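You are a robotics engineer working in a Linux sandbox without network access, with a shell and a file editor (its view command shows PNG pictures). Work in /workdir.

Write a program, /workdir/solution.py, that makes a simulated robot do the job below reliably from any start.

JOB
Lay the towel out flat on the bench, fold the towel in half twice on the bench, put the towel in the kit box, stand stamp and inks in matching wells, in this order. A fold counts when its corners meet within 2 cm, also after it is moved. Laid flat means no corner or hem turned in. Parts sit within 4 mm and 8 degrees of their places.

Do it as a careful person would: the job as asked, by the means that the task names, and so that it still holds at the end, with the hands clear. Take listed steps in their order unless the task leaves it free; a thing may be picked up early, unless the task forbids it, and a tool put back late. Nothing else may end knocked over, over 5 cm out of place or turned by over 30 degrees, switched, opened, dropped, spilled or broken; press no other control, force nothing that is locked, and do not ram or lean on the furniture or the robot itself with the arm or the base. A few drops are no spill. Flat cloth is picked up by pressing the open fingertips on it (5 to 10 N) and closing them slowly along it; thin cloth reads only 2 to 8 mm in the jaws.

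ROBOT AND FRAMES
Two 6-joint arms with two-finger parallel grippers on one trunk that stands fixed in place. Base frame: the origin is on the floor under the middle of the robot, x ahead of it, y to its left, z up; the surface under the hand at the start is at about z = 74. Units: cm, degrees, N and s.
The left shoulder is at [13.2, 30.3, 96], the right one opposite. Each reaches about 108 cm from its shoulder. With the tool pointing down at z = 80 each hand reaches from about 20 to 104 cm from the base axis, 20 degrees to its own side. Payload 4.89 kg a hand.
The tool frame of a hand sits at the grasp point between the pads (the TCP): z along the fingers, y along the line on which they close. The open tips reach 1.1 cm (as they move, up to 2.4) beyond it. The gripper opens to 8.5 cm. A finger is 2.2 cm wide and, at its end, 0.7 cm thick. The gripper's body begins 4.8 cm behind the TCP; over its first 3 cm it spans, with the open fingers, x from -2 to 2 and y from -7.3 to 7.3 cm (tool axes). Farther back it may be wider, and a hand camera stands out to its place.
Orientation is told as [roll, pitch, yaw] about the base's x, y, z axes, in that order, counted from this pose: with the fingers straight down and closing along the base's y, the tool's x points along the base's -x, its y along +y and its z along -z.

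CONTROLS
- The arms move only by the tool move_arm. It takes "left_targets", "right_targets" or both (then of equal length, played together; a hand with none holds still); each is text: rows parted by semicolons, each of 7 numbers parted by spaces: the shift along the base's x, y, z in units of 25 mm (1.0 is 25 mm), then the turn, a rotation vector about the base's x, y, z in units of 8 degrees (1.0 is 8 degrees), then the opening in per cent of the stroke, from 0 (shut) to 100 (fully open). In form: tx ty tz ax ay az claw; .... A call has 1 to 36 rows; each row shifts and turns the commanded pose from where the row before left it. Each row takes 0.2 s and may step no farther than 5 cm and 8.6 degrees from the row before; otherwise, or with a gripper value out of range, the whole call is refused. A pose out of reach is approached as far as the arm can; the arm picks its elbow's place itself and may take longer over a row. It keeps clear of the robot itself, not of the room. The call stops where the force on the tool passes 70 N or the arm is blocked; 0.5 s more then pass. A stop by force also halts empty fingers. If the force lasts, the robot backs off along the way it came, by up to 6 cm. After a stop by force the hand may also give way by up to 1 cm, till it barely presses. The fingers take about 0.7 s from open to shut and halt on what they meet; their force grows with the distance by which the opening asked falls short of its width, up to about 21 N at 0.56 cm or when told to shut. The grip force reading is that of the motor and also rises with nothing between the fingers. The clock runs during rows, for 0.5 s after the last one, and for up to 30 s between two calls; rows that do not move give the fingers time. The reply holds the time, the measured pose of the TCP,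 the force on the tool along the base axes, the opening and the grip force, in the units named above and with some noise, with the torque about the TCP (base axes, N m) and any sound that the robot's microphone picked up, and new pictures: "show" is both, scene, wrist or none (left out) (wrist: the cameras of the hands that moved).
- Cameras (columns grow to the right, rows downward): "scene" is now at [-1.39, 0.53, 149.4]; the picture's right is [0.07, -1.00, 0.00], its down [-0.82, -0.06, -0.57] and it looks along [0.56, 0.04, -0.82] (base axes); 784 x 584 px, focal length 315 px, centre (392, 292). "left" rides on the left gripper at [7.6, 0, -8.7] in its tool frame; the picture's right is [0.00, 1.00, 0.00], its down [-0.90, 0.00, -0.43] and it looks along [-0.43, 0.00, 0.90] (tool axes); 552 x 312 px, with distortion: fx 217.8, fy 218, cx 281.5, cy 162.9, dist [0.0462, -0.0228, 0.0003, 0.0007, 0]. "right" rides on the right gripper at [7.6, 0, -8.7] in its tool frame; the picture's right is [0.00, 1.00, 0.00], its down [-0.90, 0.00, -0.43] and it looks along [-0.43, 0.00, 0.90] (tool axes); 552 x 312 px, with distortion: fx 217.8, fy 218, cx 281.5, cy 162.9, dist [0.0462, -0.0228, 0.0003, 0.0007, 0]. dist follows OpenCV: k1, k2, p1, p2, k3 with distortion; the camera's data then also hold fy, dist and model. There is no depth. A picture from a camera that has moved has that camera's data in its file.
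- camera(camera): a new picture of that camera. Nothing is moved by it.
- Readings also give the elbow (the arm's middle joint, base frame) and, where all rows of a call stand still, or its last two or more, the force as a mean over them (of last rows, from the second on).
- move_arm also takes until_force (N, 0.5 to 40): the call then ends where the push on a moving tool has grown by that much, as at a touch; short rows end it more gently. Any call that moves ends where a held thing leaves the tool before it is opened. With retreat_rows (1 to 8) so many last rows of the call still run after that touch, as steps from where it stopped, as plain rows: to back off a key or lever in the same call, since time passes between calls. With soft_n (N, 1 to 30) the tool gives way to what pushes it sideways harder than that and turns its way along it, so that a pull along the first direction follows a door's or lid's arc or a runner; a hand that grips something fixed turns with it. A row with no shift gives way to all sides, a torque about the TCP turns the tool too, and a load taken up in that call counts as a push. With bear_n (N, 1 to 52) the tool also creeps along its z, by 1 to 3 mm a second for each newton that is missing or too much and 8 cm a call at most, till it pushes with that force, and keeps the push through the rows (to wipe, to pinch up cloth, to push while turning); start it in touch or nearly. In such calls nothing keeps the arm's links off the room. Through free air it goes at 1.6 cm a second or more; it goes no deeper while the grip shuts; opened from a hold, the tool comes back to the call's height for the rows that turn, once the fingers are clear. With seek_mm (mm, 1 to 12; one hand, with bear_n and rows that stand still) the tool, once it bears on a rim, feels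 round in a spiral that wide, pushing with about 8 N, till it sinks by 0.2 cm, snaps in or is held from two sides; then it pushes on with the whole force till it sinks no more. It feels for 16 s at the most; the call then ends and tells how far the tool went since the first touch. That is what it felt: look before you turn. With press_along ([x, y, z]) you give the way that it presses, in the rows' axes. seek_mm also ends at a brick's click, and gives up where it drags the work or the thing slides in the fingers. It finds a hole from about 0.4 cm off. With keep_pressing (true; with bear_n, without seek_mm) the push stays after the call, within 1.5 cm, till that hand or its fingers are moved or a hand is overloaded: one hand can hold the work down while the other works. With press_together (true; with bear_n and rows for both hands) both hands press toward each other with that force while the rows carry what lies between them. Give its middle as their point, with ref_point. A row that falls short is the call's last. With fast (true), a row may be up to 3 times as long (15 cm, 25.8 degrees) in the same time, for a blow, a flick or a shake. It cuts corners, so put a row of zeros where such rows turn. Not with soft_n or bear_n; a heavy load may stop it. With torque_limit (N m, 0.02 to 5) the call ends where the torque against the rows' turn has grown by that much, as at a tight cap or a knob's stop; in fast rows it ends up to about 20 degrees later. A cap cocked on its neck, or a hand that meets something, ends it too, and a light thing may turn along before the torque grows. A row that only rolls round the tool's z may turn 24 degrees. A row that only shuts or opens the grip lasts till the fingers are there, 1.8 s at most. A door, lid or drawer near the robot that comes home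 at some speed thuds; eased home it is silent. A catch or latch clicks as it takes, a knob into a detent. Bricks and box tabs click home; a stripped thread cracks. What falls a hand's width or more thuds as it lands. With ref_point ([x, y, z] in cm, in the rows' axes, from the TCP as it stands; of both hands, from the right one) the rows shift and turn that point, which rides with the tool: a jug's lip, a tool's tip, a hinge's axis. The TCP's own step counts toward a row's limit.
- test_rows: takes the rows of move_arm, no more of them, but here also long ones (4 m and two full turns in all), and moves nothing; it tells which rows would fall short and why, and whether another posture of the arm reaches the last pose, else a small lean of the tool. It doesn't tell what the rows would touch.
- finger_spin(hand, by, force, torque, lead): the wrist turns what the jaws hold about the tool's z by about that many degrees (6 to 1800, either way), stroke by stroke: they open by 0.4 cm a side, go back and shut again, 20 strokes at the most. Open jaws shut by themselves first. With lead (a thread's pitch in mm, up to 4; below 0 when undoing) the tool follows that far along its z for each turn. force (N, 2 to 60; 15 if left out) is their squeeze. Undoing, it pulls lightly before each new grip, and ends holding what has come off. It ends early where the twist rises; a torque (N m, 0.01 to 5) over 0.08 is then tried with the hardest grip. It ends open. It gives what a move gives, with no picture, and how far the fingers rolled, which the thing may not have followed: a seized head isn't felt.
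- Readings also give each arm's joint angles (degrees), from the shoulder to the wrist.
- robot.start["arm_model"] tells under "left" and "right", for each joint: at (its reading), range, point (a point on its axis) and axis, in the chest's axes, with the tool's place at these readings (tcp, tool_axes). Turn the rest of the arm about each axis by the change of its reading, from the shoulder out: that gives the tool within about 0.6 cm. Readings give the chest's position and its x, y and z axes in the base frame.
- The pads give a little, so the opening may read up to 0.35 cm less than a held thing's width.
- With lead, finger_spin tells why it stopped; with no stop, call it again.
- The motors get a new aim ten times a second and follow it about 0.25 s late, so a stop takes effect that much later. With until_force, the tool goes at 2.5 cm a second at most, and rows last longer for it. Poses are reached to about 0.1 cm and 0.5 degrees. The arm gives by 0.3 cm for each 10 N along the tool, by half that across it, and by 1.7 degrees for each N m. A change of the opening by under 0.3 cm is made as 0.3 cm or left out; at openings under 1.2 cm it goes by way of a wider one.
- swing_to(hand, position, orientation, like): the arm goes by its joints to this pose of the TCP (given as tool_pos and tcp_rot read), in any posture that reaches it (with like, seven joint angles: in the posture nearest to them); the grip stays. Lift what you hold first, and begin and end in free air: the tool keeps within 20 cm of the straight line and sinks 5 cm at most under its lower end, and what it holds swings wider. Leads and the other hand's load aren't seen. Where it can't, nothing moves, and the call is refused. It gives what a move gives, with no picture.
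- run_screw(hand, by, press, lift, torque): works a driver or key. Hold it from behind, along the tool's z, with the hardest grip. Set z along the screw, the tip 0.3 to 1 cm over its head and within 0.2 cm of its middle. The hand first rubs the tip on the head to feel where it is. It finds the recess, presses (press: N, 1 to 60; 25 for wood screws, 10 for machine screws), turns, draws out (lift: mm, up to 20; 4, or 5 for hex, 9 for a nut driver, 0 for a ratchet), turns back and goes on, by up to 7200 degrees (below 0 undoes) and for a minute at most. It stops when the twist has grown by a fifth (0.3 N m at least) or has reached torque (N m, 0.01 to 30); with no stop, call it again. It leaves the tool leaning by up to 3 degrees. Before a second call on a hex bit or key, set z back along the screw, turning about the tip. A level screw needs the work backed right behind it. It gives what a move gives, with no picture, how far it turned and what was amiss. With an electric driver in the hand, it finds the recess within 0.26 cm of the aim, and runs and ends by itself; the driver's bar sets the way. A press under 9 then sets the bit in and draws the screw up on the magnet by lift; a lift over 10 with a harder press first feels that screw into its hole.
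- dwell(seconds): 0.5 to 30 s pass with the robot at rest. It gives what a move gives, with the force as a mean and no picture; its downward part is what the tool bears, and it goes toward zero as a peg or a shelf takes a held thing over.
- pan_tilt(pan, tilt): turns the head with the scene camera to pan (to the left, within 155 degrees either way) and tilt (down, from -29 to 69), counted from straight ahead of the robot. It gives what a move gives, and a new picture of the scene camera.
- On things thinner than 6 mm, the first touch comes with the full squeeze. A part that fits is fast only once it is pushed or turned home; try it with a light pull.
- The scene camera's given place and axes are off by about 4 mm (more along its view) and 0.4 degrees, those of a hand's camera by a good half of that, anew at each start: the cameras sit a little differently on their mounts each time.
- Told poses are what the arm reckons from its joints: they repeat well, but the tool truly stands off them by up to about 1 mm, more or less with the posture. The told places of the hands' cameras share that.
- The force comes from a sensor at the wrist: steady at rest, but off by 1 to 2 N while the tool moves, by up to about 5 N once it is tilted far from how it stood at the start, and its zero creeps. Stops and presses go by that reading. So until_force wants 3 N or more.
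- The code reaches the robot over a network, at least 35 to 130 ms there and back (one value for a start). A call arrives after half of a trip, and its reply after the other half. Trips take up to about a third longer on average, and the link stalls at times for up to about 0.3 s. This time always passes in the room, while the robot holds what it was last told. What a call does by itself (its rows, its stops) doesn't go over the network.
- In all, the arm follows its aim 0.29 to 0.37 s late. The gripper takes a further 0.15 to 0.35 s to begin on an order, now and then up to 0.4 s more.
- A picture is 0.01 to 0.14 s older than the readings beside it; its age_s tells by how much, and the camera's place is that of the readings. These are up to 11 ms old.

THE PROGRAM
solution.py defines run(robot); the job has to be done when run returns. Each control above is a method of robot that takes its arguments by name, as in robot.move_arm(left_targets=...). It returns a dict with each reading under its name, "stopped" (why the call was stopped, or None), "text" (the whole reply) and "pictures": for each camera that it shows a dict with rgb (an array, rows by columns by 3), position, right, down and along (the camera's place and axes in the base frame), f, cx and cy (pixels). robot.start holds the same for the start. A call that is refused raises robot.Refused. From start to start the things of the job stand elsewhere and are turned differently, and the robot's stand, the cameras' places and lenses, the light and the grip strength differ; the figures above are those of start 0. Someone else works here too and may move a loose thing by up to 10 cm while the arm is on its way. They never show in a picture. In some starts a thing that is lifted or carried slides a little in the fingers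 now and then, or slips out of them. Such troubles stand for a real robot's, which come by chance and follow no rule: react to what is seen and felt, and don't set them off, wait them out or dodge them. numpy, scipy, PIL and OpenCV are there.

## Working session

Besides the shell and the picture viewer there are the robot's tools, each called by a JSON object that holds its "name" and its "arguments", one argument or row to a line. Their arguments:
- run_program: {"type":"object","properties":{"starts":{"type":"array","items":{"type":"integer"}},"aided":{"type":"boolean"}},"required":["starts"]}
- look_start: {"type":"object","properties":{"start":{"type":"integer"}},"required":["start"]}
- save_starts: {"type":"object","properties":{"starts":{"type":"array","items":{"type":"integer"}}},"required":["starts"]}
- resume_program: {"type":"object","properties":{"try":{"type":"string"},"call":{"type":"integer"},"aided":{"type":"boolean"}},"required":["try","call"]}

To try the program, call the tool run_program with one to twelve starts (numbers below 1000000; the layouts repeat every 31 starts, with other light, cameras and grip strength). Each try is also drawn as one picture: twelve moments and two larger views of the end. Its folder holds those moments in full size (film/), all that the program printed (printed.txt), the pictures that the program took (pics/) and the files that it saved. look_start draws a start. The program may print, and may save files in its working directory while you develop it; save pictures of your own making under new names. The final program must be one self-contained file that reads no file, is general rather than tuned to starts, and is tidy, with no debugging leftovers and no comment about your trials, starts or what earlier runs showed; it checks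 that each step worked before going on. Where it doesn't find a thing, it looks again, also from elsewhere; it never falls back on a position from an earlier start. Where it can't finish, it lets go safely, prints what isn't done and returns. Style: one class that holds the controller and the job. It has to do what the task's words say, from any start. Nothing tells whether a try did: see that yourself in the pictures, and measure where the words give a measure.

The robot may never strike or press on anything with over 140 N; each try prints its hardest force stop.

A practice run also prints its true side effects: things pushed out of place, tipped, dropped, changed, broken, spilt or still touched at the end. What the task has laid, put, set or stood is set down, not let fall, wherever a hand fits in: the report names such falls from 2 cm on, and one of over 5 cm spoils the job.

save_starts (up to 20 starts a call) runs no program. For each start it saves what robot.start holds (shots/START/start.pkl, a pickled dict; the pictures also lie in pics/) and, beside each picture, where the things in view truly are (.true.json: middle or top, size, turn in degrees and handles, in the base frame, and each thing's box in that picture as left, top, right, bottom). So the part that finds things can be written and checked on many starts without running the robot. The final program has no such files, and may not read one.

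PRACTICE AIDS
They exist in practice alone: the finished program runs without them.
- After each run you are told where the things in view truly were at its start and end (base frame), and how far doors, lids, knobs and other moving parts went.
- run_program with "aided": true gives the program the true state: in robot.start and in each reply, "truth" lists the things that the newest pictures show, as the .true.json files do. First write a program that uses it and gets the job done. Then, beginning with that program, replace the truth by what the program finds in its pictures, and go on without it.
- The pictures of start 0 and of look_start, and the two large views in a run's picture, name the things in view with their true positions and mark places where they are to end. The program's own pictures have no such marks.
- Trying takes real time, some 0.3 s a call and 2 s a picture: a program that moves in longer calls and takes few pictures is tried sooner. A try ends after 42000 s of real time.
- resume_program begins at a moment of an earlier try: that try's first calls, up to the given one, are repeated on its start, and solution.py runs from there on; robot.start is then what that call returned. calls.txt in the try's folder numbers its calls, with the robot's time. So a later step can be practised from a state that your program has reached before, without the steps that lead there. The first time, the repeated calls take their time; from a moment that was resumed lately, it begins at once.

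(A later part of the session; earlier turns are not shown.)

```bash
cd /workdir; cat src/10_arm.py
```

```text
    # ------------------------------------------------------------------ arm model

    def measure_arm(self, model):
        """Link lengths and offsets of one arm, from the robot's own description."""
        points = np.array(model["point"]) + self.state["chest position"]
        normal = np.array(model["axis"][1])
        base, shoulder, _, elbow, wrist, _, flange = points

        def in_plane(vector):
            return np.linalg.norm(vector - normal * (vector @ normal))

        tcp = np.array(model["tcp"]) + self.state["chest position"]
        knuckle = (flange - wrist) @ model["axis"][5]
        return SimpleNamespace(
            base=base, upper=in_plane(elbow - shoulder), fore=in_plane(wrist - elbow),
            offset=(points[5] - base) @ normal, knuckle=abs(knuckle),
            hand=abs((tcp - wrist) @ model["axis"][6]) + TIP)

    @staticmethod
    def turn_of(pose):
        lean = Rotation.from_rotvec([pose[5], -pose[4], 0.0], degrees=True)
        return lean * Rotation.from_euler("z", pose[3], degrees=True)

    def fingers_of(self, pose):
        angle = np.radians(np.hypot(pose[4], pose[5]))
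        return np.append(np.sin(angle) * self.unit(pose[4:6]), -np.cos(angle))

    def pose_of(self, tip, turn):
        fingers = turn.apply([0.0, 0.0, -1.0])
        lean = np.degrees(np.arccos(np.clip(-fingers[2], -1, 1))) * self.unit(fingers[:2])
        pose = self.at(tip, tip[2], 0.0, lean)
        pose[3] = (self.turn_of(pose).inv() * turn).as_rotvec(degrees=True)[2]
        return pose

    def pose(self, hand):
        """The hand's present pose, with its yaw counted the way that the wrist can turn."""
        turn = Rotation.from_euler("xyz", self.state[hand + "_tcp_rot"], degrees=True)
        tip = self.state[hand + "_tool_pos"] + turn.apply([0.0, 0.0, -TIP])
        return self.unwound(hand, self.pose_of(tip, turn))

    def unwound(self, hand, pose):
        joints = self.posture(hand, pose)
        about = joints.bearing + joints.twist
        return self.at(pose, pose[2], about + self.wrap(pose[3] - about), pose[4:6])

    def posture(self, hand, pose):
        """Where the arm's joints are for a pose, and how much reach it has to spare."""
        arm = self.arms[hand]
        fingers = self.fingers_of(pose)
        knuckle = pose[:3] - arm.hand * fingers
        out = (knuckle - arm.base)[:2]
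        skew = np.arcsin(np.clip(arm.offset / np.linalg.norm(out), -1, 1))
        bearing = self.heading(out) - np.degrees(skew)
        ahead = np.append(self.toward(bearing), 0.0)
        normal = np.append(self.toward(bearing + 90), 0.0)
        forward = self.unit(np.cross(fingers, normal))
        corner = knuckle - arm.knuckle * forward
        wrist = corner - arm.offset * normal
        span = np.linalg.norm(wrist - arm.base)
        cosine = (arm.upper ** 2 + span ** 2 - arm.fore ** 2) / (2 * arm.upper * span)
        rise = np.arctan2(wrist[2] - arm.base[2], (wrist - arm.base) @ ahead)
        rise += np.arccos(np.clip(cosine, -1, 1))
        elbow = arm.base + arm.upper * (np.cos(rise) * ahead + [0.0, 0.0, np.sin(rise)])
        return SimpleNamespace(bearing=bearing, spare=arm.upper + arm.fore - span, elbow=elbow,
                               wrist=wrist, corner=corner, knuckle=knuckle,
                               inboard=arm.offset * normal,
                               cramped=span < 25 or (wrist - arm.base) @ ahead < 15,
                               twist=-self.heading(self.turn_of(pose).inv().apply(forward)))

    def reachable(self, hand, pose):
        return self.posture(hand, pose).spare >= 0.7

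    def comfortable(self, hand, pose, spare=1.2):
        """Whether the arm takes a pose with room to spare, in its joints and from the wall."""
        joints = self.posture(hand, pose)
        return (joints.spare >= spare and abs(joints.twist) < WRIST_RANGE and not joints.cramped
                and not self.overhang(hand, pose))

    def overhang(self, hand, pose):
        """By how much a hand is too near the bench's far edge, where a wall may stand."""
        if self.bench is None or pose[:2] @ self.bench.back < self.bench.depth - 35:
            return 0.0
        joints = self.posture(hand, pose)
        bulges = pose[:3] + self.turn_of(pose).apply([CAMERA_MOUNT, (0, 3, 8), (0, -3, 8)])
        bulges = np.vstack([bulges, joints.knuckle, joints.corner])
        return max((bulges[:, :2] @ self.bench.back).max() + 6.0 - self.bench.depth, 0.0)

    def allowed(self, hand, pose):
        """The nearest pose that is within reach and clear of the wall."""
        pose = self.leaned(hand, pose)
        excess = self.overhang(hand, pose)
        return self.shifted(pose, -excess * self.bench.back) if excess else pose

    def leaned(self, hand, pose, way=None):
        """The pose, leaning just as far as the arm needs (outward unless told), else drawn in."""
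        if self.reachable(hand, pose):
            return pose
        outward = self.unit(pose[:2] - self.arms[hand].base[:2])
        way = outward if way is None else way
        along, most = pose[4:6] @ way, np.clip(MAX_LEAN + pose[2] - BENCH_Z - 2, MAX_LEAN, 76)
        room = max(np.sqrt(max(along ** 2 + most ** 2 - pose[4:6] @ pose[4:6], 0)) - along, 0)

        def eased(amount):
            inward, lean = -max(amount - room, 0) * outward, min(amount, room) * way
            return pose + [*inward, 0, 0, *lean]

        low, high = 0.0, room + 30
        for _ in range(9):
            middle = (low + high) / 2
            low, high = (low, middle) if self.reachable(hand, eased(middle)) else (middle, high)
        return eased(high)

    def body(self, hand, pose, opening):
        """Spheres (x, y, z, radius) that cover the arm and its hand."""
        joints, base = self.posture(hand, pose), self.arms[hand].base
        turn = self.turn_of(pose)
        camera_side, closing, back = turn.apply([[-1, 0, 0], [0, 1, 0], [0, 0, 1]])
        tip, inboard = pose[:3], joints.inboard
        limbs = [(base + inboard, joints.elbow + inboard, 7.5),
                 (joints.elbow + inboard, joints.elbow, 7.5),
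                 (joints.elbow, joints.wrist, 5.0),
                 (joints.wrist - 0.1 * inboard, joints.corner, 5.0),
                 (1.2 * joints.corner - 0.2 * joints.knuckle, joints.knuckle, 4.7),
                 (joints.knuckle + 2 * back, tip + 11 * back, 4.7),
                 (tip + 11.5 * back - 2.5 * camera_side, tip + 12 * back + 8 * camera_side, 3.0)]
        for sign in (-1, 1):
            root = tip + 8 * back + sign * (2.5 + 0.3 * opening) * closing
            limbs.append((tip + back + sign * opening / 2 * closing, root, 2.2))
        spheres = []
        for start, end, radius in limbs:
            count = int(np.linalg.norm(end - start) / (0.6 * radius)) + 2
            spheres += [[*centre, radius] for centre in np.linspace(start, end, count)]
        return np.array(spheres)

    def headroom(self, pose, opening):
        """How far a hand, apart from its fingertips, stays above the bench and what is on it."""
        half = opening / 2
        stations = [(1.1, half + 1.3, 3.0), (2.0, half + 3.0, 5.0), (2.0, 6.4 + 0.22 * half, 8.5),
                    (4.3, 2.5, 11.0)]
        outline = ndimage.zoom(stations, (2.5, 1), order=1)
        points = [(a * x, b * y, z) for x, y, z in outline for a in (-1, 1) for b in (-1, 1)]
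        points += [(x, y, z) for x, z in ((-5.5, 10.0), (-9.8, 11.0)) for y in (-2.4, 2.4)]
        points = pose[:3] + self.turn_of(pose).apply(points)
        return float((points[:, 2] - self.ground(points, 1.0)).min())

    def ground(self, points, radius):
        """The height of what lies under these points, or this near to them."""
        return np.select([self.depth_in_bay(points) > radius, self.depth_in_box(points) > -radius,
                          self.clearance(points) < radius, self.on_bench(points) > -radius],
                         [TRAY_Z, TRAY_Z + BOX_DEPTH, TRAY_Z + STAMP_HEIGHT, BENCH_Z])

    def manageable(self, hand, pose, before=None):
        """Whether the arm takes a pose clear of everything, without unwinding its wrist on the way."""
        joints = self.posture(hand, pose)
        if joints.spare < 0.9 or before is not None and abs(joints.twist - self.posture(hand, before).twist) > 180:
            return False
        bulges = np.array([joints.knuckle, joints.corner, joints.wrist])
        return (joints.knuckle[0] > TRUNK_FRONT and self.comfortable(hand, pose, 0.9)
                and self.gap(joints.knuckle, self.arms[hand].base) > NEAREST_HOLD
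                and (pose[2] > BENCH_Z + 15 or self.headroom(pose, 2.0) > 0.7
                     and (bulges[:, 2] - self.ground(bulges, 8.0)).min() > 9))

    def room_between(self, poses, opening=4.0):
        """The clear distance between the two arms at these poses."""
        return self.apart(*(self.body(hand, poses[hand], opening) for hand in HANDS))

    @staticmethod
    def apart(first, second):
        distance = np.linalg.norm(first[:, None, :3] - second[None, :, :3], axis=2)
        return float((distance - first[:, None, 3] - second[None, :, 3]).min())

    def cheapest(self, options, opening):
        """Of each hand's options (a pose and a cost), the best that keep the arms apart, or None."""
        bodies = {}
        for choice in sorted(product(*options.values()), key=lambda both: sum(o.cost for o in both)):
            for hand, option in zip(options, choice):
                if id(option) not in bodies:
                    bodies[id(option)] = self.body(hand, option.pose, opening)
            if len(choice) == 1 or self.apart(*(bodies[id(option)] for option in choice)) > ARM_GAP:
                return dict(zip(options, choice))
        return None

    # ------------------------------------------------------------------ motion

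    def call(self, control, **arguments):
        reply = getattr(self.robot, control)(**arguments)
        self.state.update(reply)
        return reply

    def send(self, rows, **options):
        targets = {hand + "_targets": "; ".join(" ".join(f"{value:.4f}" for value in row)
                                                for row in own) for hand, own in rows.items()}
        return self.call("move_arm", **targets, **options)

    def rows_along(self, hand, poses):
        turns = Rotation.concatenate([self.turn_of(pose) for pose in poses])
        tcp = poses[:, :3] - TIP * turns.apply([0.0, 0.0, -1.0])
        steps = (turns[1:] * turns[:-1].inv()).as_rotvec(degrees=True)
        claw = np.full(len(steps), np.clip(100 * self.opening[hand] / STROKE, 0, 100))
        return np.column_stack([np.diff(tcp, axis=0) / 2.5, steps / 8, claw])

    def timed(self, paths, step, ease):
        """Turn waypoints into one pose a row, in step for both hands and smoothed over `ease`."""
        routes = {}
        for hand, waypoints in paths.items():
            stops = [self.pose(hand)]
            stops += [self.unwound(hand, self.allowed(hand, pose)) for pose in waypoints]
            legs = [np.linspace(a, b, 13)[1:] for a, b in zip(stops, stops[1:])]
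            routes[hand] = np.array(stops[:1] + [self.allowed(hand, p) for p in np.vstack(legs)])
        effort = 1e-6
        for hand, route in routes.items():
            rows = self.rows_along(hand, route)
            effort = np.maximum(effort, np.linalg.norm(rows[:, :3], axis=1) * 2.5 / step)
            effort = np.maximum(effort, np.linalg.norm(rows[:, 3:6], axis=1))
        clock = np.concatenate([[0.0], np.cumsum(effort)])
        ticks = np.linspace(0.0, clock[-1], int(np.ceil(clock[-1])) + 1)
        ticks = np.pad(ticks, ease - 1, mode="edge")
        window = np.ones(ease) / ease
        return {hand: np.column_stack([np.convolve(np.interp(ticks, clock, column), window, "valid")
                                       for column in route.T]) for hand, route in routes.items()}

    def move(self, paths, step=4.5, ease=2, opening=None, **options):
        """Lead each hand through its waypoints.  True if nothing stopped it and it got there."""
        if opening is not None:
            self.opening.update({hand: opening for hand in paths})
        routes = self.timed(paths, step, ease)
        for first in range(0, len(next(iter(routes.values()))) - 1, 35):
            rows = {}
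            for hand, route in routes.items():
                part = route[first + 1:first + 36]
                part = part + np.outer(np.linspace(1, 0, len(part) + 1)[1:],
                                       self.pose(hand) - route[first])
                rows[hand] = self.rows_along(hand, np.vstack([self.pose(hand), part, part[-1]]))
            try:
                if self.send(rows, **options)["stopped"]:
                    return False
            except self.robot.Refused:
                return False
        return all(np.linalg.norm(self.pose(hand)[:3] - route[-1, :3]) < 1.5
                   for hand, route in routes.items())

    def play(self, paths, counts, **options):
        """Lead each hand through its waypoints in one call, with so many rows to each."""
        clock, rows = np.cumsum([0, *counts]), {}
        for hand, path in paths.items():
            columns = [np.interp(range(clock[-1] + 1), clock, column)
                       for column in np.vstack([self.pose(hand), path]).T]
            rows[hand] = self.rows_along(hand, np.column_stack(columns))
        return self.send(rows, **options)

    def go(self, paths, **options):
        """A move that has to arrive."""
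        if not self.move(paths, **options):
            raise RuntimeError(self.state["stopped"] or "a hand did not get to its place")

    def set_jaws(self, hands, opening):
        self.opening.update({hand: opening for hand in hands})
        self.send({hand: [[0, 0, 0, 0, 0, 0, 100 * opening / STROKE]] for hand in hands})

    def width(self, hand):
        return self.state[hand + "_grip_width"]

    def risen(self, hand, z):
        """The hand's pose, upright and at least this high."""
        pose = self.pose(hand)
        return self.at(pose, max(pose[2], z), pose[3])

    def travel(self, goals, over=BENCH_Z + 12, **options):
        """Take empty hands to their goals, high enough to pass over all that is on the bench."""
        def paths():
            return {hand: [self.risen(hand, over), self.shifted(goal, z=max(goal[2], over)), goal]
                    for hand, goal in goals.items()}

        if len(goals) == 1:
            self.make_way(*paths().popitem())
        if not self.move(paths(), **options):
            if self.state["stopped"]:
                raise RuntimeError(self.state["stopped"])
            self.park(*(hand for hand in HANDS if hand not in self.holding()))
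            self.go(paths(), **options)

    def make_way(self, hand, waypoints):
        """Park the idle arm, as far out as need be, if it stands in the way of the working one."""
        idle, stops = OTHER[hand], [self.pose(hand), *waypoints]
        poses = np.vstack([np.linspace(a, b, 5) for a, b in zip(stops, stops[1:])])
        swept = np.vstack([self.body(hand, self.leaned(hand, pose), STROKE) for pose in poses])

        def room(pose):
            return min(self.apart(swept, self.body(idle, pose, STROKE)), 6)

        if room(self.pose(idle)) < 6 and idle not in self.holding():
            spots = [self.shifted(self.parked(idle), [-out / 3, SIDE[idle] * out]) for out in (0, 10, 20)]
            self.go({idle: [self.risen(idle, BENCH_Z + 14), max(spots, key=room)]})

    def parked(self, hand):
        aside = 14.0 if hand == "left" else 4.0
        return self.at(self.arms[hand].base[:2] + [42.0, aside], BENCH_Z + 26, 0.0)

    def park(self, *hands):
        self.go({hand: [self.risen(hand, BENCH_Z + 14), self.parked(hand)] for hand in hands})
```

```bash
cd /workdir; python3 - <<'E'
import glob,re,collections
seen=collections.OrderedDict()
done=set()
for f in sorted(glob.glob('runs/*/solution.py')):
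    r=f.split('/')[1][:3]
    if r in done: continue
    done.add(r)
    s=open(f).read()
    for m in re.finditer(r'def (\w+)\([^\n]*\):\n\s+"""([^\n]*)',s):
        if re.search('layer|halved|strip|fold',m.group(2)) :
            seen.setdefault((m.group(1),m.group(2)[:100]),[]).append(r)
for k,v in seen.items(): print(v[0],v[-1],*k)
E
```

```text
008 142 warmth Red over blue, in logs: high on wood, near zero on the towel, below it on stripes."""
013 014 cloth_layers The picture repainted in two layers: all that is not wood, and all that surely is."""
015 015 cloth_layers The picture repainted in three layers: what is not wood, what surely is, and warmth."""
015 142 weave_of Which way the stripes run, as complex numbers whose phase is four times their angle."""
015 142 runs_with_weave Near 1 if the stripes beside a line follow it all the way, as by an uncovered hem."""
016 142 cloth_layers The picture repainted in three layers: what is not wood, what surely is, and the stripes."""
017 029 plan_crosswise Grips on one end of the folded strip and their goals at the other; None if out of reach."""
025 038 comfortable Whether the arm takes a pose neither stretched nor folded up nor wound to its end."""
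030 103 inspect The outline of the folded towel, which has to be a clean rectangle of this size."""
030 044 edge_grip A grip on an edge of the folded towel; or None."""
030 044 crosswise_plans The ways for one hand to take either end of the strip over to the other end."""
030 044 fold_crosswise Fold the strip end over end.  Gives the heading of the new crease from the middle."""
030 052 placing Middle (x, y) and heading of the folded towel, which heads roughly this way."""
030 052 route Placings that lead the folded towel to a goal, round whatever stands in between."""
039 044 box_towel Take the folded towel by its crease, which lies roughly this way, and lay it in the bay."""
044 044 draw_in Slide the towel behind the box and draw it over the wall; hanging would shift its layers."""
045 045 end_hold Grips on an end of the folded towel, each hand by one of its corners; or None.
045 045 take_end Pinch an end.  If a hand hasn't got all its layers, let go again and give False."""
045 045 crosswise_plans The ways to take either end of the strip, draw it along, and lay it on the other end."""
045 045 fold_crosswise Fold the strip end over end.  Gives the way from the new crease to the open end."""
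045 045 turn_over Lift the strip's end, see where the other end has got to, and lay the one on the other."""
045 045 boxing_hold The best hold on the open end of the twice folded towel; or None."""
045 045 box_towel Lay the folded towel in the bay by its open end, so that its corners can't shift."""
046 052 grazing How badly the folded towel comes too near to other things, or an edge, along a route."""
046 052 fold_crosswise Fold the strip end over end.  Gives the heading of the new crease from the middle.
046 052 clasp_place The point on the strip's end where the fingers are to take it."""
046 052 plan_tow A shove that tows the strip by its end to a place near the edge where it can be clasped."""
046 052 plan_clasp How the left hand can take a strip's end, once that is drawn out over the edge; or None."""
046 052 tilted A pose of the clasping hand, its fingers tilted along the strip toward the far end."""
046 052 jut_out Draw the strip straight on until its end juts over the bench's edge.  Gives the clasp."""
053 142 box_towel Lift the folded towel by its last crease into the bay, and see that it lies inside."""
066 066 pinch_edge Pin the folded towel with one finger, and sweep its crease up against it with the other."""
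066 123 pinch_ruck Pinch up both layers of a halved towel.
067 068 pinch_edge Sweep up the crease of the folded towel, then take it deeper so as to hold every layer."""
069 070 pinch_edge Pin the folded towel with one finger, and sweep its edge up against it with the other."""
071 079 pinch_edge Shut both hands on the standing crease of the folded towel."""
075 079 crease_at The middle line of a towel that is to be halved, or the leading edge of one in four layers."""
075 125 crease_after The next line to lift the towel by, once it is halved onto a berth."""
080 090 crease_at The middle line of a towel that is to be halved, with the length that will hang from it."""
080 142 fold_lengthwise Fold the flat towel into a long strip.  Gives the crease for the second fold."""
080 090 fold_across Fold the strip in half and open the hands at its crease.  Gives the way on into the box."""
080 090 check_pad See from where the hands are that no layer has fallen out of the folded towel."""
091 142 fold_across Fold the strip in half.  Gives the crease to carry it by."""
091 142 pinch_crease Pin all four layers down with one finger, and sweep the crease up to it with the other."""
099 104 press_fold Dab along the strip's folded side with the open fingertips, so that it stays sharp."""
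104 142 checked The outline of the folded towel, which has to be a clean rectangle of this length."""
104 142 crease_at The line to lift a towel by: its middle line, or its last crease once it has four layers.
104 142 scan_strip The strip's outline, seen anew from straight above both of its ends."""
104 142 berths_by_box Berths onto which the strip is drawn out of the bay, over a wall."""
104 142 berths_on_bench Berths with no edge before them, where the lowest layer is apt to end a little short."""
104 104 pinch_ruck Pinch up both layers of a halved towel; grip anew where they are not shut flat in the jaws."""
105 142 press_strip Dab along the strip's folded side, so that it stays sharp."""
105 116 press_pad Dab along the last crease and then along the closed side; that draws the layers level."""
124 139 pinch_ruck Gather both layers of a halved towel into a tall loop, and shut the jaws on its foot.
126 126 crease_at The line to lift a towel by: its middle line, or its closed side once it has four layers.
126 142 crease_after The next line to lift the towel by, once it is halved as planned."""
128 129 pinch_crease Raise the creased end of the folded towel like a flap, and shut the jaws on its foot.
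140 142 second_crease The strip's middle line, out to the very hems: only there do fingertips reach the lower layer."""
140 140 pinch_layers Pinch up both layers of the strip, at the hems first."""
```

```bash
cd /workdir; head -c 600 runs/142_start201/calls.txt; echo; grep -m2 bear runs/142_start201/calls.txt | cut -c1-200; python3 - <<'E'
import glob,re,collections
done=set()
for f in sorted(glob.glob('runs/*/solution.py')):
    r=f.split('/')[1][:3]
    if r in done or int(r)<50: continue
    done.add(r)
    s=open(f).read()
    m=re.findall(r'^VARS=(.*)',s,re.M)
    if m: print(r,m[-1][:170])
E
```

```text
1 0.1 s camera
2 0.1 s camera
3 0.2 s camera
4 3.1 s move_arm
5 4.4 s pan_tilt
6 4.5 s camera
7 4.6 s camera
8 7.0 s move_arm
9 7.0 s camera
10 10.6 s move_arm
11 10.7 s camera
12 16.0 s move_arm
13 16.1 s camera
14 17.9 s move_arm
15 20.4 s move_arm
16 23.8 s move_arm
17 26.0 s move_arm
18 33.1 s move_arm
19 39.8 s move_arm
20 41.1 s move_arm
21 43.0 s move_arm
22 44.9 s move_arm
23 46.4 s move_arm
24 49.5 s move_arm
25 49.5 s camera
26 51.5 s move_arm
27 51.5 s camera
28 56.9 s move_arm
29 56.9 s camera
30 57.0 s camera
31 58.9 s move_arm
32 61.5 s move_arm
33 64.0 s move_arm
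34 67.5 s move_
073 [('A',[(0,0),(-5,0),(-10,0),(-5,-4),(2,-11),(9,-13)],0),('B',[(-10,0),(0,0),(11,-7),(17,-12)],0),('C',[(4,0),(-3,0),(-10,0),(-7,-3),(0,-10),(5,-13)],0),('shallow',[(-10,0
074 [('A',[(0,0),(-5,0),(-10,0),(-5,-4),(2,-11),(9,-13)],0),('B',[(-10,0),(0,0),(11,-7),(17,-12)],0),('C',[(4,0),(-3,0),(-10,0),(-7,-3),(0,-10),(5,-13)],0),('shallow',[(-10,0
076 [(1.0,-35,3.2),(1.0,-35,3.2),(1.0,0,3.8)]
077 [(1.5,.7,1.6,False),(1.5,.7,1.6,True),(1.5,.7,2.4,False)]
078 [(1.1,25,2.2,.5),(.9,0,2.2,0),(1.1,25,3.0,1),(1.1,25,2.2,.5)]
079 [(1.1,25,2.2,.5),(.9,0,2.2,0),(1.1,25,3.0,1),(1.1,25,2.2,.5)]
134 [('ga(a,4.2,0); up(a,4); ga(b,8.2,3.5); up(b,3.2); ga(b,7,2); shut(b,4); regrip(a)',''),
140 [('ga(b); ga(a)',''),('ga(a,b)','')]
141 [('','LAX=1.4; FLAT_BY=370; UNDERLAP[1]=1.6'),('','LAX=1.4; FLAT_BY=370; UNDERLAP[1]=1.3')]
142 [('','CREASE_BITES.update({2:%s,4:%s})'%v) for v in ((2.3,5.3),(2.0,3.8),(2.0,5.3),(2.3,3.8))]
```

```bash
cd /workdir; python3 - <<'E'
import glob,re,collections
c=collections.defaultdict(list)
for f in sorted(glob.glob('runs/*/log.txt')):
    r=f.split('/')[1][:3]
    for l in open(f):
        if 'stroke' in l or 'pinch' in l or 'gather' in l:
            for m in re.finditer(r'F\[([-\d.]+),([-\d.]+),([-\d.]+)\]',l):
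                z=float(m.group(3))
                if z>16: c[r].append(round(z))
for r,v in c.items(): print(r,len(v),v[:12])
E
```

```text
016 3 [23, 27, 17]
039 3 [19, 19, 22]
044 1 [26]
045 1 [17]
057 1 [56]
058 1 [22]
061 1 [27]
069 1 [46]
080 4 [28, 19, 18, 29]
109 2 [23, 26]
134 2 [22, 22]
138 1 [21]
140 1 [20]
141 1 [17]
```

```bash
cd /workdir; for r in 134 135 136 137 138 139; do f=$(ls runs/${r}_*/solution.py | head -1); echo "== $r"; grep -A8 -E "^(VARS|OPS)" $f | cut -c1-220 | grep -v -E "^(KEYS|SAVED)" | head -12; done; cat dev/q.py | cut -c1-260
```

```text
== 134
VARS=[('ga(a,4.2,0); up(a,4); ga(b,8.2,3.5); up(b,3.2); ga(b,7,2); shut(b,4); regrip(a)',''),
('ga(a,4.2,0); up(a,4); ga(b,8.2,3.5,22); up(b,3.2); ga(b,7,2,22); shut(b,12); regrip(a)',''),
('ga(a,4.2,0); up(a,3); ga(b,8.2,2,22,11); shut(b,22); regrip(a)','CREASE_BITES[2]=4.1')]
== 135
OPS='''side(3.2); over(a); ga(a); fly()'''; INSET=3.2
== 136
OPS='''drag(1.2,3.2); ga(b); over(a); ga(a); fly()'''; INSET=1.0
== 137
OPS='''over(b); ga(b); pic(); over(a); ga(a); fly()'''; INSET=1.0
== 138
OPS='''over(b); trial(0,.5,7,4.6); trial(-8,.2,7,4.6); trial(8,.7,21,4.6); trial(-15,.5,7,6.2); trial(15,1.1,21,4.6)'''; INSET=1.0
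== 139
OPS='''over(b); ga(b); un(b,5.2); ga(b,5.6); un(b,6.2); ga(b); over(a); ga(a); fly()'''; INSET=.7; GRIP_INSET=1.3
_log=log
def log(*a):
    _log(*a)
    if str(a[0])[:4] in('>> K','>> V'): print(' '.join(map(str,a))[5:])
SENSE=1; INSET=2.2; BITE=2.3
@resumed
def run(j):
    j.limit=5000; j.picture('scene'); k=C_(j); j.inner=k[:,2]<k[::-1,2]; CREASE_BITES[2]=BITE
    ends=(k[[0,1],:2]+k[[3,2],:2])/2; way=j.unit(ends[1]-ends[0]); edge=ends.mean(0)
    if (edge-np.array(j.truth['towel']['centre'][:2]))@j.leftward(way)<0: way=-way
    hem=j.leftward(way); hd=j.heading(way)
    shape=j.silhouette([*map(j.picture,HANDS),j.picture('scene')],edge-8.6*hem,35,.1); c=j.crease_of(shape,hd,2); way=j.toward(c.heading); hem=j.leftward(way)
    o=shape.outline-c.middle; near=o[abs(o@way)<2]@hem; e=np.median(near[near>0]); print('edge',e,np.median(near[near<0]),c.width,(edge-c.middle)@hem,(edge-c.middle)@way)
    edge=c.middle+e*hem; A=c.middle+(np.median(near[near<0])+GRIP_INSET)*hem; B=edge-INSET*hem; c.middle=(A+B)/2; c.span=j.gap(A,B); c.sense=SENSE
    p=j.plan_lift(c); P={h:g.pose for h,g in p.holds[0].items()}; a,b=sorted(HANDS,key=lambda h:P[h][:2]@hem); _pick(j,p,None)
    j.travel({h:j.aside(h,P[h]) for h in HANDS},opening=4.6)
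    def K(): K_(j,'pin')
    def pic(): j.picture(b); j.picture(a)
    def over(h): j.go({h:[j.shifted(P[h],z=81)]})
    def ga(h,op=4.6,to=0.): j.gather({h:P[h]},op,to); K()
    def up(h,z): j.to_height({h:P[h]},z)
    def side(bite,th=.16):
        op=bite+.8; mid=edge+(.8-op/2)*hem
        q=min((j.unwound(b,j.at(mid,74,P[b][3]+t,-j.roll_over(th,op)*hem)) for t in(90,-90)),key=lambda q:max(abs(j.posture(b,H[b].pose+[0,0,0,j.wrap(q[3]-P[b][3]),0,0]).twist) for H in p.holds))
        for H in p.holds: H[b].pose=j.unwound(b,H[b].pose+[0,0,0,j.wrap(q[3]-P[b][3]),0,0])
        P[b]=p.holds[0][b].pose
        j.go({b:[j.shifted(q,z=85),j.shifted(q,z=76.5)]},opening=op); j.settle({b:q}); j.stroke({b:hem},0.,10,(4,9,3),th); K(); up(b,1)
    def drag(at,by,op=4.6,lift=.05):
        q=j.at(edge-at*hem,74,P[b][3],P[b][4:]); j.go({b:[j.shifted(q,z=81),j.shifted(q,z=76)]},opening=op); j.settle({b:q}); z=j.pose(b)[2]+lift
        j.move({b:[j.shifted(q,z=z),j.shifted(q,-by*hem,z)]},step=.7); print('F',j.state[b+'_force'],z); j.to_height({b:j.shifted(q,-by*hem)},3); j.go({b:[j.shifted(P[b],z=79)]}); pic(); K()
    def fly(): pic(); j.fly(p); pic(); j.release_ridge(5.); j.checked(j.find_towel(36),PAD_LONG,9)
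    def rim(s,q):
        j.go({b:[j.shifted(q,z=79)]},opening=8.5); sh=j.silhouette([j.picture(b)],edge+s*way-hem,8,.05); o=sh.outline[~sh.cut]-edge-s*way; o=o[(abs(o@way)<2.5)&(abs(o@hem)<3)]; return np.median(o@hem)
    def trial(s,inset,lean,op,pre=None,f=10):
        q=j.at(edge+s*way-inset*hem,74,P[b][3],-lean*hem); r=rim(s,q); q=j.shifted(q,r*hem)
        if pre: pre(q); r=rim(s,q); q=j.at(edge+s*way+(r-inset)*hem,74,P[b][3],-lean*hem)
        j.go({b:[j.shifted(q,z=76)]},opening=op); j.settle({b:q}); j.stroke({b:0*way},0.,f,(4,9,3)); w=j.width(b); z=j.pose(b)[2]; j.to_height({b:q},4.5); j.picture(b)
        print('T',s,inset,lean,op,'rim %.2f'%r,'w',w,j.width(b),'z %.2f'%z,j.n)
        j.to_height({b:q},.3); j.stroke({b:0*way},op+1,6,(2,5,1)); j.to_height({b:q},3)
    def un(h,op): j.picture(h); j.stroke({h:0*way},op,8,(2,6,1)); up(h,2.5); j.picture(h); K()
    around('carry',None,lambda j,*a:j.picture('scene'))
    exec(OPS,dict(globals(),**locals()))
```

```bash
cd /workdir; for d in runs/14[012]_start*; do awk -v d=${d#runs/} '/K f1.see/{s=$0} /PLAN/{p=$0} /K f2.start/{print "==",d; print substr(s,4,90); print substr(p,length(p)-40); print substr($0,4,80); on=1; next} on&&/stroke/{print substr($0,1,190)} /K f2.(pin|hang)/{print substr($0,4,140); on=0}' $d/log.txt | sed 's/  */ /g; s/pick_up.pinch_[a-z]*.//'; done | cut -c1-175 | head -150
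```

```text
== 140_start201
K f1.see 173 [[0.3,-0.1,0.4],[0.1,-0.2,0.2]] | 0.3/0.5 | top 0.8 w 8.52 8.52
drop 21.8 [-90,14,14,-30] [-90,-7,-7,-10]
K f2.start 174 len 0.2 0.1 -0.1 -0.3 out -0.0 0.3 -0.3 -0.4 at 23.6 16.1 z 0
179 t405 r861 stroke r[58.4,22.7,74.4,0.4,7.4,0.2] F[0.1,-1.9,9.8] w0.48 
183 t420 r938 stroke l[72.6,22.7,74.4,0.4,-14.0,0.0] F[-1.1,0.4,10.8] w0.36 
K f2.pin 187 len -0.3 0.3 -0.3 -1.1 out -0.5 -0.8 0.8 1.4 at 21.8 14.3 z 0.4 0.0 0.0 0.0 | 43.5/43.5 | top 6.3 w 0.36 0.23
K f2.hang 189 len -2.6 -1.1 1.1 -3.0 out 1.9 -0.2 0.2 3.7 at 24.8 11.0 | 10.8/11.0 | top 25.1 w 0.36 0.23
== 140_start204
K f1.see 187 [[-0.2,0.6,0.0],[0.1,0.1,0.1]] | 0.6/0.6 | top 0.9 w 8.47 8.5
4.4 drop 21.6 [90,0,0,-30] [90,28,28,-30]
K f2.start 188 len -0.4 0.1 -0.1 -0.0 out 0.1 -0.1 0.1 0.0 at 23.6 16.2 z 0
193 t446 r837 stroke l[88.1,5.7,74.3,-14.2,0.1,-0.3] F[-1.9,-0.5,10.8] w0.59 
197 t460 r899 stroke r[74.5,9.4,74.7,-14.5,27.3,-6.9] F[2.4,-0.3,10.9] w0.45 
K f2.pin 201 len -0.4 0.2 -0.2 -0.3 out 0.3 0.0 -0.0 -0.1 at 20.4 15.8 z 0.0 0.0 0.0 0.2 | 40.9/40.9 | top 6.6 w 0.56 0.45
K f2.hang 203 len -1.8 0.0 0.0 -0.6 out 1.1 -0.1 0.1 0.8 at 22.4 15.2 | 2.3/2.7 | top 25.7 w 0.35 0.38
== 140_start208
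K f1.see 166 [[-0.1,0.3,0.6],[-0.5,0.6,0.2]] | 0.8/0.8 | top 1.3 w 8.52 8.52
14.6 drop 21.7 [-90,0,9,20] [90,21,21,10]
K f2.start 167 len 0.5 -0.1 0.1 -0.2 out 0.3 -0.2 0.2 0.3 at 23.4 16.0 z 1
172 t428 r801 stroke l[88.4,2.4,74.3,-180.2,0.2,-0.1] F[1.0,0.4,10.1] w0.52 
176 t436 r838 stroke r[74.1,2.6,74.6,-0.6,21.1,-0.0] F[-0.5,1.1,10.0] w0.72 
K f2.pin 180 len 0.2 -0.1 0.1 -0.2 out -0.4 -0.8 0.8 0.9 at 20.8 15.5 z 1.1 0.8 0.0 0.6 | 41.8/41.8 | top 6.4 w 0.24 0.36
K f2.hang 183 len -4.2 -0.2 0.2 -3.9 out 0.7 1.8 -1.8 3.5 at 25.9 12.2 | 12.9/13.4 | top 32.1 w 0.24 0.32
== 140_start215
K f1.see 137 [[0.1,0.3,0.2],[-0.2,0.3,0.1]] | 0.4/0.4 | top 0.7 w 8.49 8.28
.1 drop 21.7 [-90,-14,-14,30] [90,7,7,30]
K f2.start 138 len 0.0 -0.3 0.3 -0.0 out 0.3 0.1 -0.1 -0.2 at 23.6 16.7 z 0
144 t333 r708 stroke l[49.8,-2.6,74.5,-0.5,14.4,-0.1] F[2.0,1.3,10.8] w0.81 r[62.8,-2.7,74.2,179.3,-6.5,-0.2] F[0.2,-1.7,10.0] w0.39 
K f2.pin 149 len -0.7 -0.7 0.7 -0.2 out 1.5 1.0 -1.0 -0.6 at 20.8 17.0 z 0.1 0.0 0.0 0.2 | 41.8/41.8 | top 6.3 w 0.39 0.39
K f2.hang 151 len -1.7 -1.4 1.4 -1.1 out 2.7 2.1 -2.1 1.5 at 22.8 15.5 | 4.7/5.7 | top 25.4 w 0.39 0.37
== 140_start220
K f1.see 127 [[0.0,-0.2,1.1],[0.2,0.1,0.1]] | 0.2/1.1 | top 1.2 w 8.52 8.52
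n 14.3 drop 21.6 [-90,0,0,30] [90,7,7,30]
K f2.start 128 len 0.4 0.3 -0.3 -0.1 out -0.4 -0.2 0.2 0.2 at 23.4 15.9 z 0
134 t311 r669 stroke l[43.4,29.1,74.2,0.3,0.3,0.0] F[-1.5,-1.8,10.4] w0.44 r[57.8,29.4,74.3,180.6,-6.9,0.5] F[-0.2,-0.2,10.0] w0.76 
K f2.pin 139 len 0.6 0.4 -0.4 -0.3 out -0.7 -0.5 0.5 0.6 at 20.8 15.1 z 0.2 0.1 0.0 1.2 | 41.9/41.9 | top 6.0 w 0.44 0.4
K f2.hang 141 len -0.1 0.1 -0.1 -0.6 out -0.2 -0.1 0.1 0.9 at 22.5 15.2 | 2.7/2.7 | top 25.0 w 0.4 0.4
== 140_start223
K f1.see 169 [[0.1,0.5,0.9],[-0.0,0.4,0.3]] | 0.5/1.0 | top 1.1 w 8.52 8.52
14.4 drop 21.6 [-90,-7,-7,30] [90,7,7,30]
K f2.start 170 len 0.3 -0.1 0.1 -0.4 out 0.2 0.2 -0.2 -0.3 at 23.6 16.1 z 0
175 t418 r844 stroke l[48.4,24.4,74.3,-0.4,7.1,0.3] F[-4.8,0.8,19.6] w0.24 
179 t433 r916 stroke r[62.8,24.4,74.3,179.5,-6.4,0.2] F[-0.2,-1.5,10.6] w0.64 
K f2.pin 183 len 0.2 -0.1 0.1 -0.5 out -0.2 -0.2 0.2 0.2 at 21.3 15.1 z 0.8 0.5 0.1 1.0 | 42.8/42.8 | top 6.3 w 0.24 0.36
K f2.hang 185 len -2.1 -1.4 1.4 -2.4 out 5.1 0.9 -0.9 6.2 at 24.3 9.5 | 10.9/10.9 | top 25.2 w 0.2 0.36
== 140_start224
K f1.see 191 [[-0.3,0.1,0.3],[-0.2,0.0,0.3]] | 0.3/0.4 | top 1.3 w 8.52 8.48
4.7 drop 21.9 [90,-14,-14,30] [90,7,7,30]
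K f2.start 192 len 0.2 0.0 -0.0 -0.1 out -0.1 -0.4 0.4 0.6 at 23.5 15.8 z 1
197 t471 r939 stroke l[63.3,23.9,74.3,1.2,-13.6,0.2] F[-2.2,-1.4,11.6] w0.2 
201 t484 r992 stroke r[48.7,23.7,74.3,0.6,7.2,0.3] F[0.3,-0.3,8.9] w0.41 
K f2.pin 205 len -1.0 -0.2 0.2 -1.0 out 0.3 -1.1 1.1 2.1 at 21.2 15.5 z 0.4 1.0 0.0 0.4 | 42.4/42.4 | top 6.2 w 0.2 0.36
K f2.hang 207 len -4.8 -1.9 1.9 -3.1 out 4.0 -1.5 1.5 5.4 at 25.4 11.1 | 12.0/12.9 | top 25.5 w 0.2 0.36
== 141_start108
K f1.see 172 [[2.1,0.0,0.2],[0.2,0.5,0.2]] | 2.1/2.1 | top 1.5 w 8.47 8.53
drop 21.5 [-90,7,7,-30] [-90,-21,-21,-20]
K f2.start 173 len -0.4 0.1 -0.1 -0.1 out 0.1 0.3 -0.3 -2.4 at 23.7 15.5 z 0
181 t443 r837 stroke l[72.9,22.7,74.2,-0.2,-6.8,0.2] F[0.8,1.0,10.2] w0.32 r[58.7,22.8,74.4,-0.7,21.1,-0.2] F[0.8,-2.3,10.6] w0.32 
K f2.pin 185 len -0.1 0.3 -0.3 -0.1 out -0.1 0.1 -0.1 -2.0 at 20.8 15.4 z 0.2 0.0 0.0 0.2 | 41.7/41.7 | top 6.4 w 0.32 0.32
K f2.hang 187 len -1.4 -0.4 0.4 -1.1 out -1.5 0.2 -0.2 0.4 at 22.6 15.2 | 5.0/5.0 | top 25.2 w 0.29 0.32
== 141_start156
K f1.see 100 [[0.3,-1.6,0.2],[2.4,-0.9,0.2]] | 2.6/2.6 | top 1.5 w 8.53 8.53
drop 21.8 [-90,7,7,-30] [-90,-21,-21,-30]
K f2.start 101 len 0.5 -0.3 0.3 -1.3 out -2.6 -0.2 0.2 -0.2 at 23.7 16.1 z 0
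109 t253 r504 stroke l[58.0,18.6,74.3,-1.3,-6.8,0.4] F[-0.5,0.8,10.4] w0.35 r[43.8,19.0,74.4,-1.9,21.1,-0.0] F[0.4,3.9,10.3] w0.2 
K f2.pin 113 len 0.3 -0.4 0.4 -1.3 out -2.7 -0.4 0.4 0.0 at 21.0 15.4 z 0.1 0.0 0.0 0.2 | 42.9/42.9 | top 6.3 w 0.35 0.2
K f2.hang 115 len -4.6 -1.4 1.4 -5.1 out 2.7 -1.1 1.1 4.5 at 26.2 10.8 | 10.1/11.9 | top 25.5 w 0.35 0.2
== 141_start182
K f1.see 159 [[-0.1,-0.3,0.5],[0.3,-0.1,1.1]] | 0.3/1.1 | top 1.2 w 8.47 8.52
1 drop 21.5 [-90,7,7,30] [-90,-21,-21,30]
K f2.start 160 len -0.1 0.0 -0.0 0.3 out -0.1 0.2 -0.2 -0.1 at 23.6 15.7 z 1
168 t410 r837 stroke l[57.9,33.3,74.3,-0.2,-7.2,0.4] F[0.4,1.0,9.6] w0.53 r[43.9,33.4,74.5,-0.5,21.4,-0.1] F[-0.8,-1.8,12.2] w0.43 
K f2.pin 172 len -0.6 0.2 -0.2 0.1 out 0.8 0.4 -0.4 -0.3 at 21.0 15.8 z 1.1 0.0 0.0 0.5 | 42.4/42.4 | top 5.9 w 0.53 0.43
K f2.hang 174 len -1.6 -0.0 0.0 -0.1 out 1.0 -0.1 0.1 0.1 at 22.7 15.9 | 3.6/3.9 | top 28.5 w 0.53 0.43
== 141_start187
K f1.see 148 [[2.1,-0.5,0.2],[-0.2,-0.1,0.3]] | 2.2/2.2 | top 1.7 w 8.51 8.51
.4 drop 21.4 [-90,-14,-14,30] [90,0,0,30]
K f2.start 149 len -0.2 -0.1 0.1 0.7 out -0.4 -0.6 0.6 -1.4 at 22.8 15.3 z 1
157 t365 r745 stroke l[43.4,19.2,74.3,3.0,14.4,0.6] F[2.2,-1.4,9.7] w0.47 r[58.0,20.1,74.2,182.9,0.3,-0.1] F[-0.3,-1.9,10.4] w0.32 
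K f2.pin 161 len -0.0 0.3 -0.3 0.3 out -0.6 -1.0 1.0 -0.9 at 19.9 15.7 z 0.6 1.0 0.0 0.2 | 40.4/40.4 | top 6.4 w 0.36 0.29
K f2.hang 163 len -1.4 -0.5 0.5 1.0 out -0.0 -1.0 1.0 -0.2 at 21.8 14.3 | 2.4/3.1 | top 25.2 w 0.32 0.29
== 141_start215
K f1.see 140 [[-0.0,0.7,1.3],[-0.0,0.3,0.2]] | 0.7/1.5 | top 1.4 w 8.51 8.51
 drop 21.6 [90,0,0,-30] [-90,-21,-21,-30]
K f2.start 141 len -0.5 0.2 -0.2 0.1 out -0.5 -0.6 0.6 0.6 at 23.6 16.3 z 1
149 t357 r713 stroke l[62.8,-3.3,74.2,-181.3,0.1,0.1] F[-0.8,0.6,10.2] w0.44 r[50.2,-3.1,74.6,-1.0,21.2,0.1] F[2.4,0.7,8.0] w0.44 
K f2.pin 153 len -1.0 0.1 -0.1 -0.3 out 0.1 -0.3 0.3 0.6 at 20.9 16.5 z 1.3 0.0 0.0 0.1 | 41.9/41.9 | top 5.8 w 0.23 0.39
K f2.hang 155 len -2.1 -0.1 0.1 -0.4 out 1.5 -0.1 0.1 0.5 at 22.8 16.3 | 2.0/2.9 | top 25.0 w 0.23 0.39
== 141_start223
K f1.see 149 [[0.5,0.6,0.9],[-0.9,-0.5,0.7]] | 1.0/1.2 | top 1.4 w 8.52 8.52
.1 drop 21.4 [-90,-21,-21,30] [90,0,0,30]
K f2.start 150 len -0.3 0.2 -0.2 -0.8 out 0.6 -0.3 0.3 -0.1 at 23.7 15.4 z 0
158 t362 r772 stroke l[49.3,24.7,74.5,-0.5,21.2,-0.2] F[-1.3,0.9,10.8] w0.76 r[63.3,24.6,74.2,179.5,0.2,-0.1] F[0.3,-1.0,9.6] w0.6 
K f2.pin 162 len -1.1 0.1 -0.1 -0.7 out 1.4 0.0 -0.0 -0.5 at 20.9 15.8 z 0.8 0.1 0.3 1.2 | 41.7/41.7 | top 5.9 w 0.4 0.36
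K f2.hang 164 len -1.2 0.0 0.0 -1.0 out 0.9 -0.3 0.3 0.3 at 22.6 15.7 | 2.8/2.9 | top 24.8 w 0.36 0.36
== 142_start108
K f1.see 154 [[0.2,-0.8,0.5],[0.1,-0.4,0.1]] | 0.8/1.0 | top 1.1 w 8.53 8.53
drop 21.6 [-90,7,7,-20] [-90,-21,-21,-20]
K f2.start 155 len 0.1 -0.3 0.3 -0.5 out -0.0 0.1 -0.1 -0.3 at 23.6 16.1 z 0
161 t377 r1099 stroke l[72.5,23.1,74.2,0.1,-6.8,0.4] F[1.1,1.1,10.7] w0.41 r[58.6,23.1,74.5,0.2,21.3,0.3] F[-1.4,-0.8,10.5] w0.64 
K f2.pin 163 len 0.1 -0.2 0.2 -0.6 out 0.0 0.0 -0.0 -0.3 at 21.1 16.0 z 0.7 0.6 0.2 0.7 | 42.4/42.4 | top 6.2 w 0.41 0.41
K f2.hang 165 len -0.9 0.1 -0.1 -1.1 out 0.5 -0.1 0.1 0.5 at 22.7 15.6 | 2.5/2.5 | top 25.0 w 0.41 0.41
== 142_start120
K f1.see 126 [[0.4,-0.5,0.9],[0.2,0.0,0.2]] | 0.6/1.1 | top 1.0 w 8.53 8.53
drop 21.8 [-90,7,7,-30] [-90,-21,-21,-30]
K f2.start 127 len -0.4 -0.4 0.4 -0.1 out -0.2 0.0 -0.0 -0.4 at 23.7 16.4 z 0
133 t306 r881 stroke l[58.2,31.0,74.3,0.3,-6.6,-0.0] F[-0.3,0.9,10.3] w0.36 r[44.2,31.1,74.6,0.3,21.1,0.3] F[0.3,-0.1,11.5] w0.24 
K f2.pin 135 len -0.3 -0.3 0.3 -0.2 out 0.1 0.2 -0.2 -0.6 at 21.2 16.0 z 0.2 0.0 0.0 0.9 | 42.5/42.5 | top 6.0 w 0.36 0.24
K f2.hang 137 len -3.2 -1.2 1.2 -3.4 out 3.2 2.4 -2.4 4.3 at 25.0 12.1 | 15.3/15.4 | top 25.3 w 0.4 0.24
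== 142_start156
K f1.see 120 [[0.2,0.9,0.3],[-0.0,0.6,0.1]] | 0.9/1.0 | top 0.9 w 8.53 8.47
.2 drop 21.9 [-90,-14,-14,30] [90,0,0,30]
K f2.start 121 len 0.1 -0.5 0.5 -0.4 out 0.3 0.2 -0.2 -0.4 at 23.7 16.4 z 0
127 t318 r988 stroke l[43.9,19.1,74.4,-0.7,14.2,0.1] F[1.4,0.0,7.9] w0.32 r[58.1,19.0,74.2,179.1,-0.1,0.4] F[-1.6,0.1,11.6] w0.32 
K f2.pin 129 len -0.0 -0.5 0.5 -0.5 out 0.5 0.3 -0.3 -0.3 at 21.3 16.0 z 0.1 0.0 0.0 0.3 | 43.2/43.2 | top 6.1 w 0.29 0.32
K f2.hang 131 len -3.8 -0.3 0.3 -4.2 out 3.6 -0.4 0.4 4.2 at 26.1 11.5 | 10.5/11.5 | top 25.3 w 0.23 0.35
== 142_start182
K f1.see 136 [[0.2,0.3,1.0],[0.1,-0.2,0.2]] | 0.4/1.1 | top 1.1 w 8.52 8.47
1 drop 21.7 [-90,7,7,30] [-90,-21,-21,30]
K f2.start 137 len -0.2 0.0 -0.0 -0.3 out -0.0 0.1 -0.1 -0.3 at 23.5 16.3 z 0
143 t349 r966 stroke l[57.9,33.0,74.3,-0.0,-6.4,0.2] F[-0.1,0.9,11.5] w0.36 r[43.9,33.2,74.5,-0.1,21.3,0.2] F[-0.8,0.8,10.1] w0.43 
K f2.pin 145 len -0.3 -0.1 0.1 -0.3 out 0.0 0.2 -0.2 -0.2 at 21.2 15.9 z 0.2 0.0 0.0 1.0 | 42.4/42.4 | top 5.9 w 0.36 0.41
K f2.hang 147 len -0.4 -0.1 0.1 -0.6 out -0.5 -0.2 0.2 0.2 at 22.5 15.5 | 3.4/3.4 | top 28.7 w 0.36 0.41
== 142_start187
K f1.see 125 [[-0.0,0.3,0.8],[-0.0,0.2,0.2]] | 0.3/0.9 | top 1.1 w 8.51 8.51
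.2 drop 21.4 [-90,-14,-14,30] [90,0,0,30]
K f2.start 126 len 0.1 -0.1 0.1 -0.2 out -0.2 -0.2 0.2 0.2 at 23.7 16.0 z 0
132 t323 r979 stroke l[43.4,18.8,74.3,-0.2,14.3,-0.4] F[2.0,-0.1,4.0] w0.32 r[57.6,18.9,74.2,179.7,0.2,0.2] F[-0.9,1.1,8.1] w0.44 
K f2.pin 134 len -0.2 -0.3 0.3 -0.1 out 0.1 -0.0 0.0 0.1 at 21.3 15.9 z 0.2 0.0 0.0 0.9 | 42.7/42.7 | top 6.2 w 0.32 0.4
K f2.hang 136 len -1.2 -0.9 0.9 -1.1 out 1.1 0.7 -0.7 0.8 at 23.0 15.2 | 2.6/3.3 | top 24.7 w 0.29 0.4
== 142_start201
K f1.see 131 [[0.4,-0.6,1.6],[0.2,-0.5,0.1]] | 0.7/1.8 | top 1.7 w 8.52 8.48
drop 21.8 [-90,7,7,-20] [-90,-21,-21,-20]
K f2.start 132 len 0.1 -0.4 0.4 -0.2 out 0.1 0.3 -0.3 -0.7 at 23.5 16.2 z 0
138 t336 r975 stroke l[72.6,23.2,74.3,0.8,-6.7,-0.2] F[-1.0,1.3,10.4] w0.4 r[58.8,23.0,74.7,0.5,21.3,0.4] F[0.2,-1.4,9.2] w0.44 
K f2.pin 140 len -0.2 -0.5 0.5 -0.3 out 0.3 0.2 -0.2 -0.6 at 21.4 15.5 z 0.1 0.0 0.0 1.6 | 43.1/43.1 | top 6.3 w 0.4 0.23
K f2.hang 142 len -3.9 0.2 -0.2 -3.9 out 5.7 -0.1 0.1 5.7 at 25.6 10.2 | 9.2/10.1 | top 25.2 w 0.4 0.23
== 142_start217
K f1.see 150 [[0.5,-0.5,1.5],[-0.0,-0.1,0.2]] | 0.7/1.7 | top 1.6 w 8.51 8.51
.1 drop 21.5 [90,21,21,-30] [-90,0,-9,10]
K f2.start 151 len 0.2 0.1 -0.1 -0.6 out -0.1 -0.1 0.1 -0.4 at 23.6 16.3 z 0
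157 t392 r1104 stroke l[71.6,-0.1,74.6,-0.5,21.7,0.1] F[-0.5,0.5,10.3] w0.77 r[85.5,-0.2,74.3,179.8,0.2,0.1] F[0.9,1.9,10.0] w0.68 
K f2.pin 159 len 0.2 0.1 -0.1 -0.7 out 1.0 1.0 -1.0 -1.4 at 21.1 15.2 z 0.6 0.4 0.0 1.6 | 42.4/42.4 | top 5.8 w 0.4 0.64
K f2.hang 161 len -0.3 0.0 -0.0 -1.2 out 1.7 1.0 -1.0 -1.1 at 22.4 15.0 | 5.3/5.4 | top 28.5 w 0.4 0.48
== 142_start223
K f1.see 122 [[0.2,0.5,1.1],[-0.3,0.4,0.1]] | 0.5/1.2 | top 1.2 w 8.52 8.52
.0 drop 21.7 [-90,-21,-21,30] [90,0,0,30]
K f2.start 123 len 0.3 -0.1 0.1 -0.4 out 0.3 0.0 -0.0 -0.2 at 23.7 16.3 z 0
129 t317 r958 stroke l[49.3,24.2,74.6,-0.0,21.3,0.0] F[-0.7,0.8,10.8] w0.6 r[63.2,24.3,74.2,180.2,0.2,0.3] F[0.9,1.4,10.0] w0.6 
```

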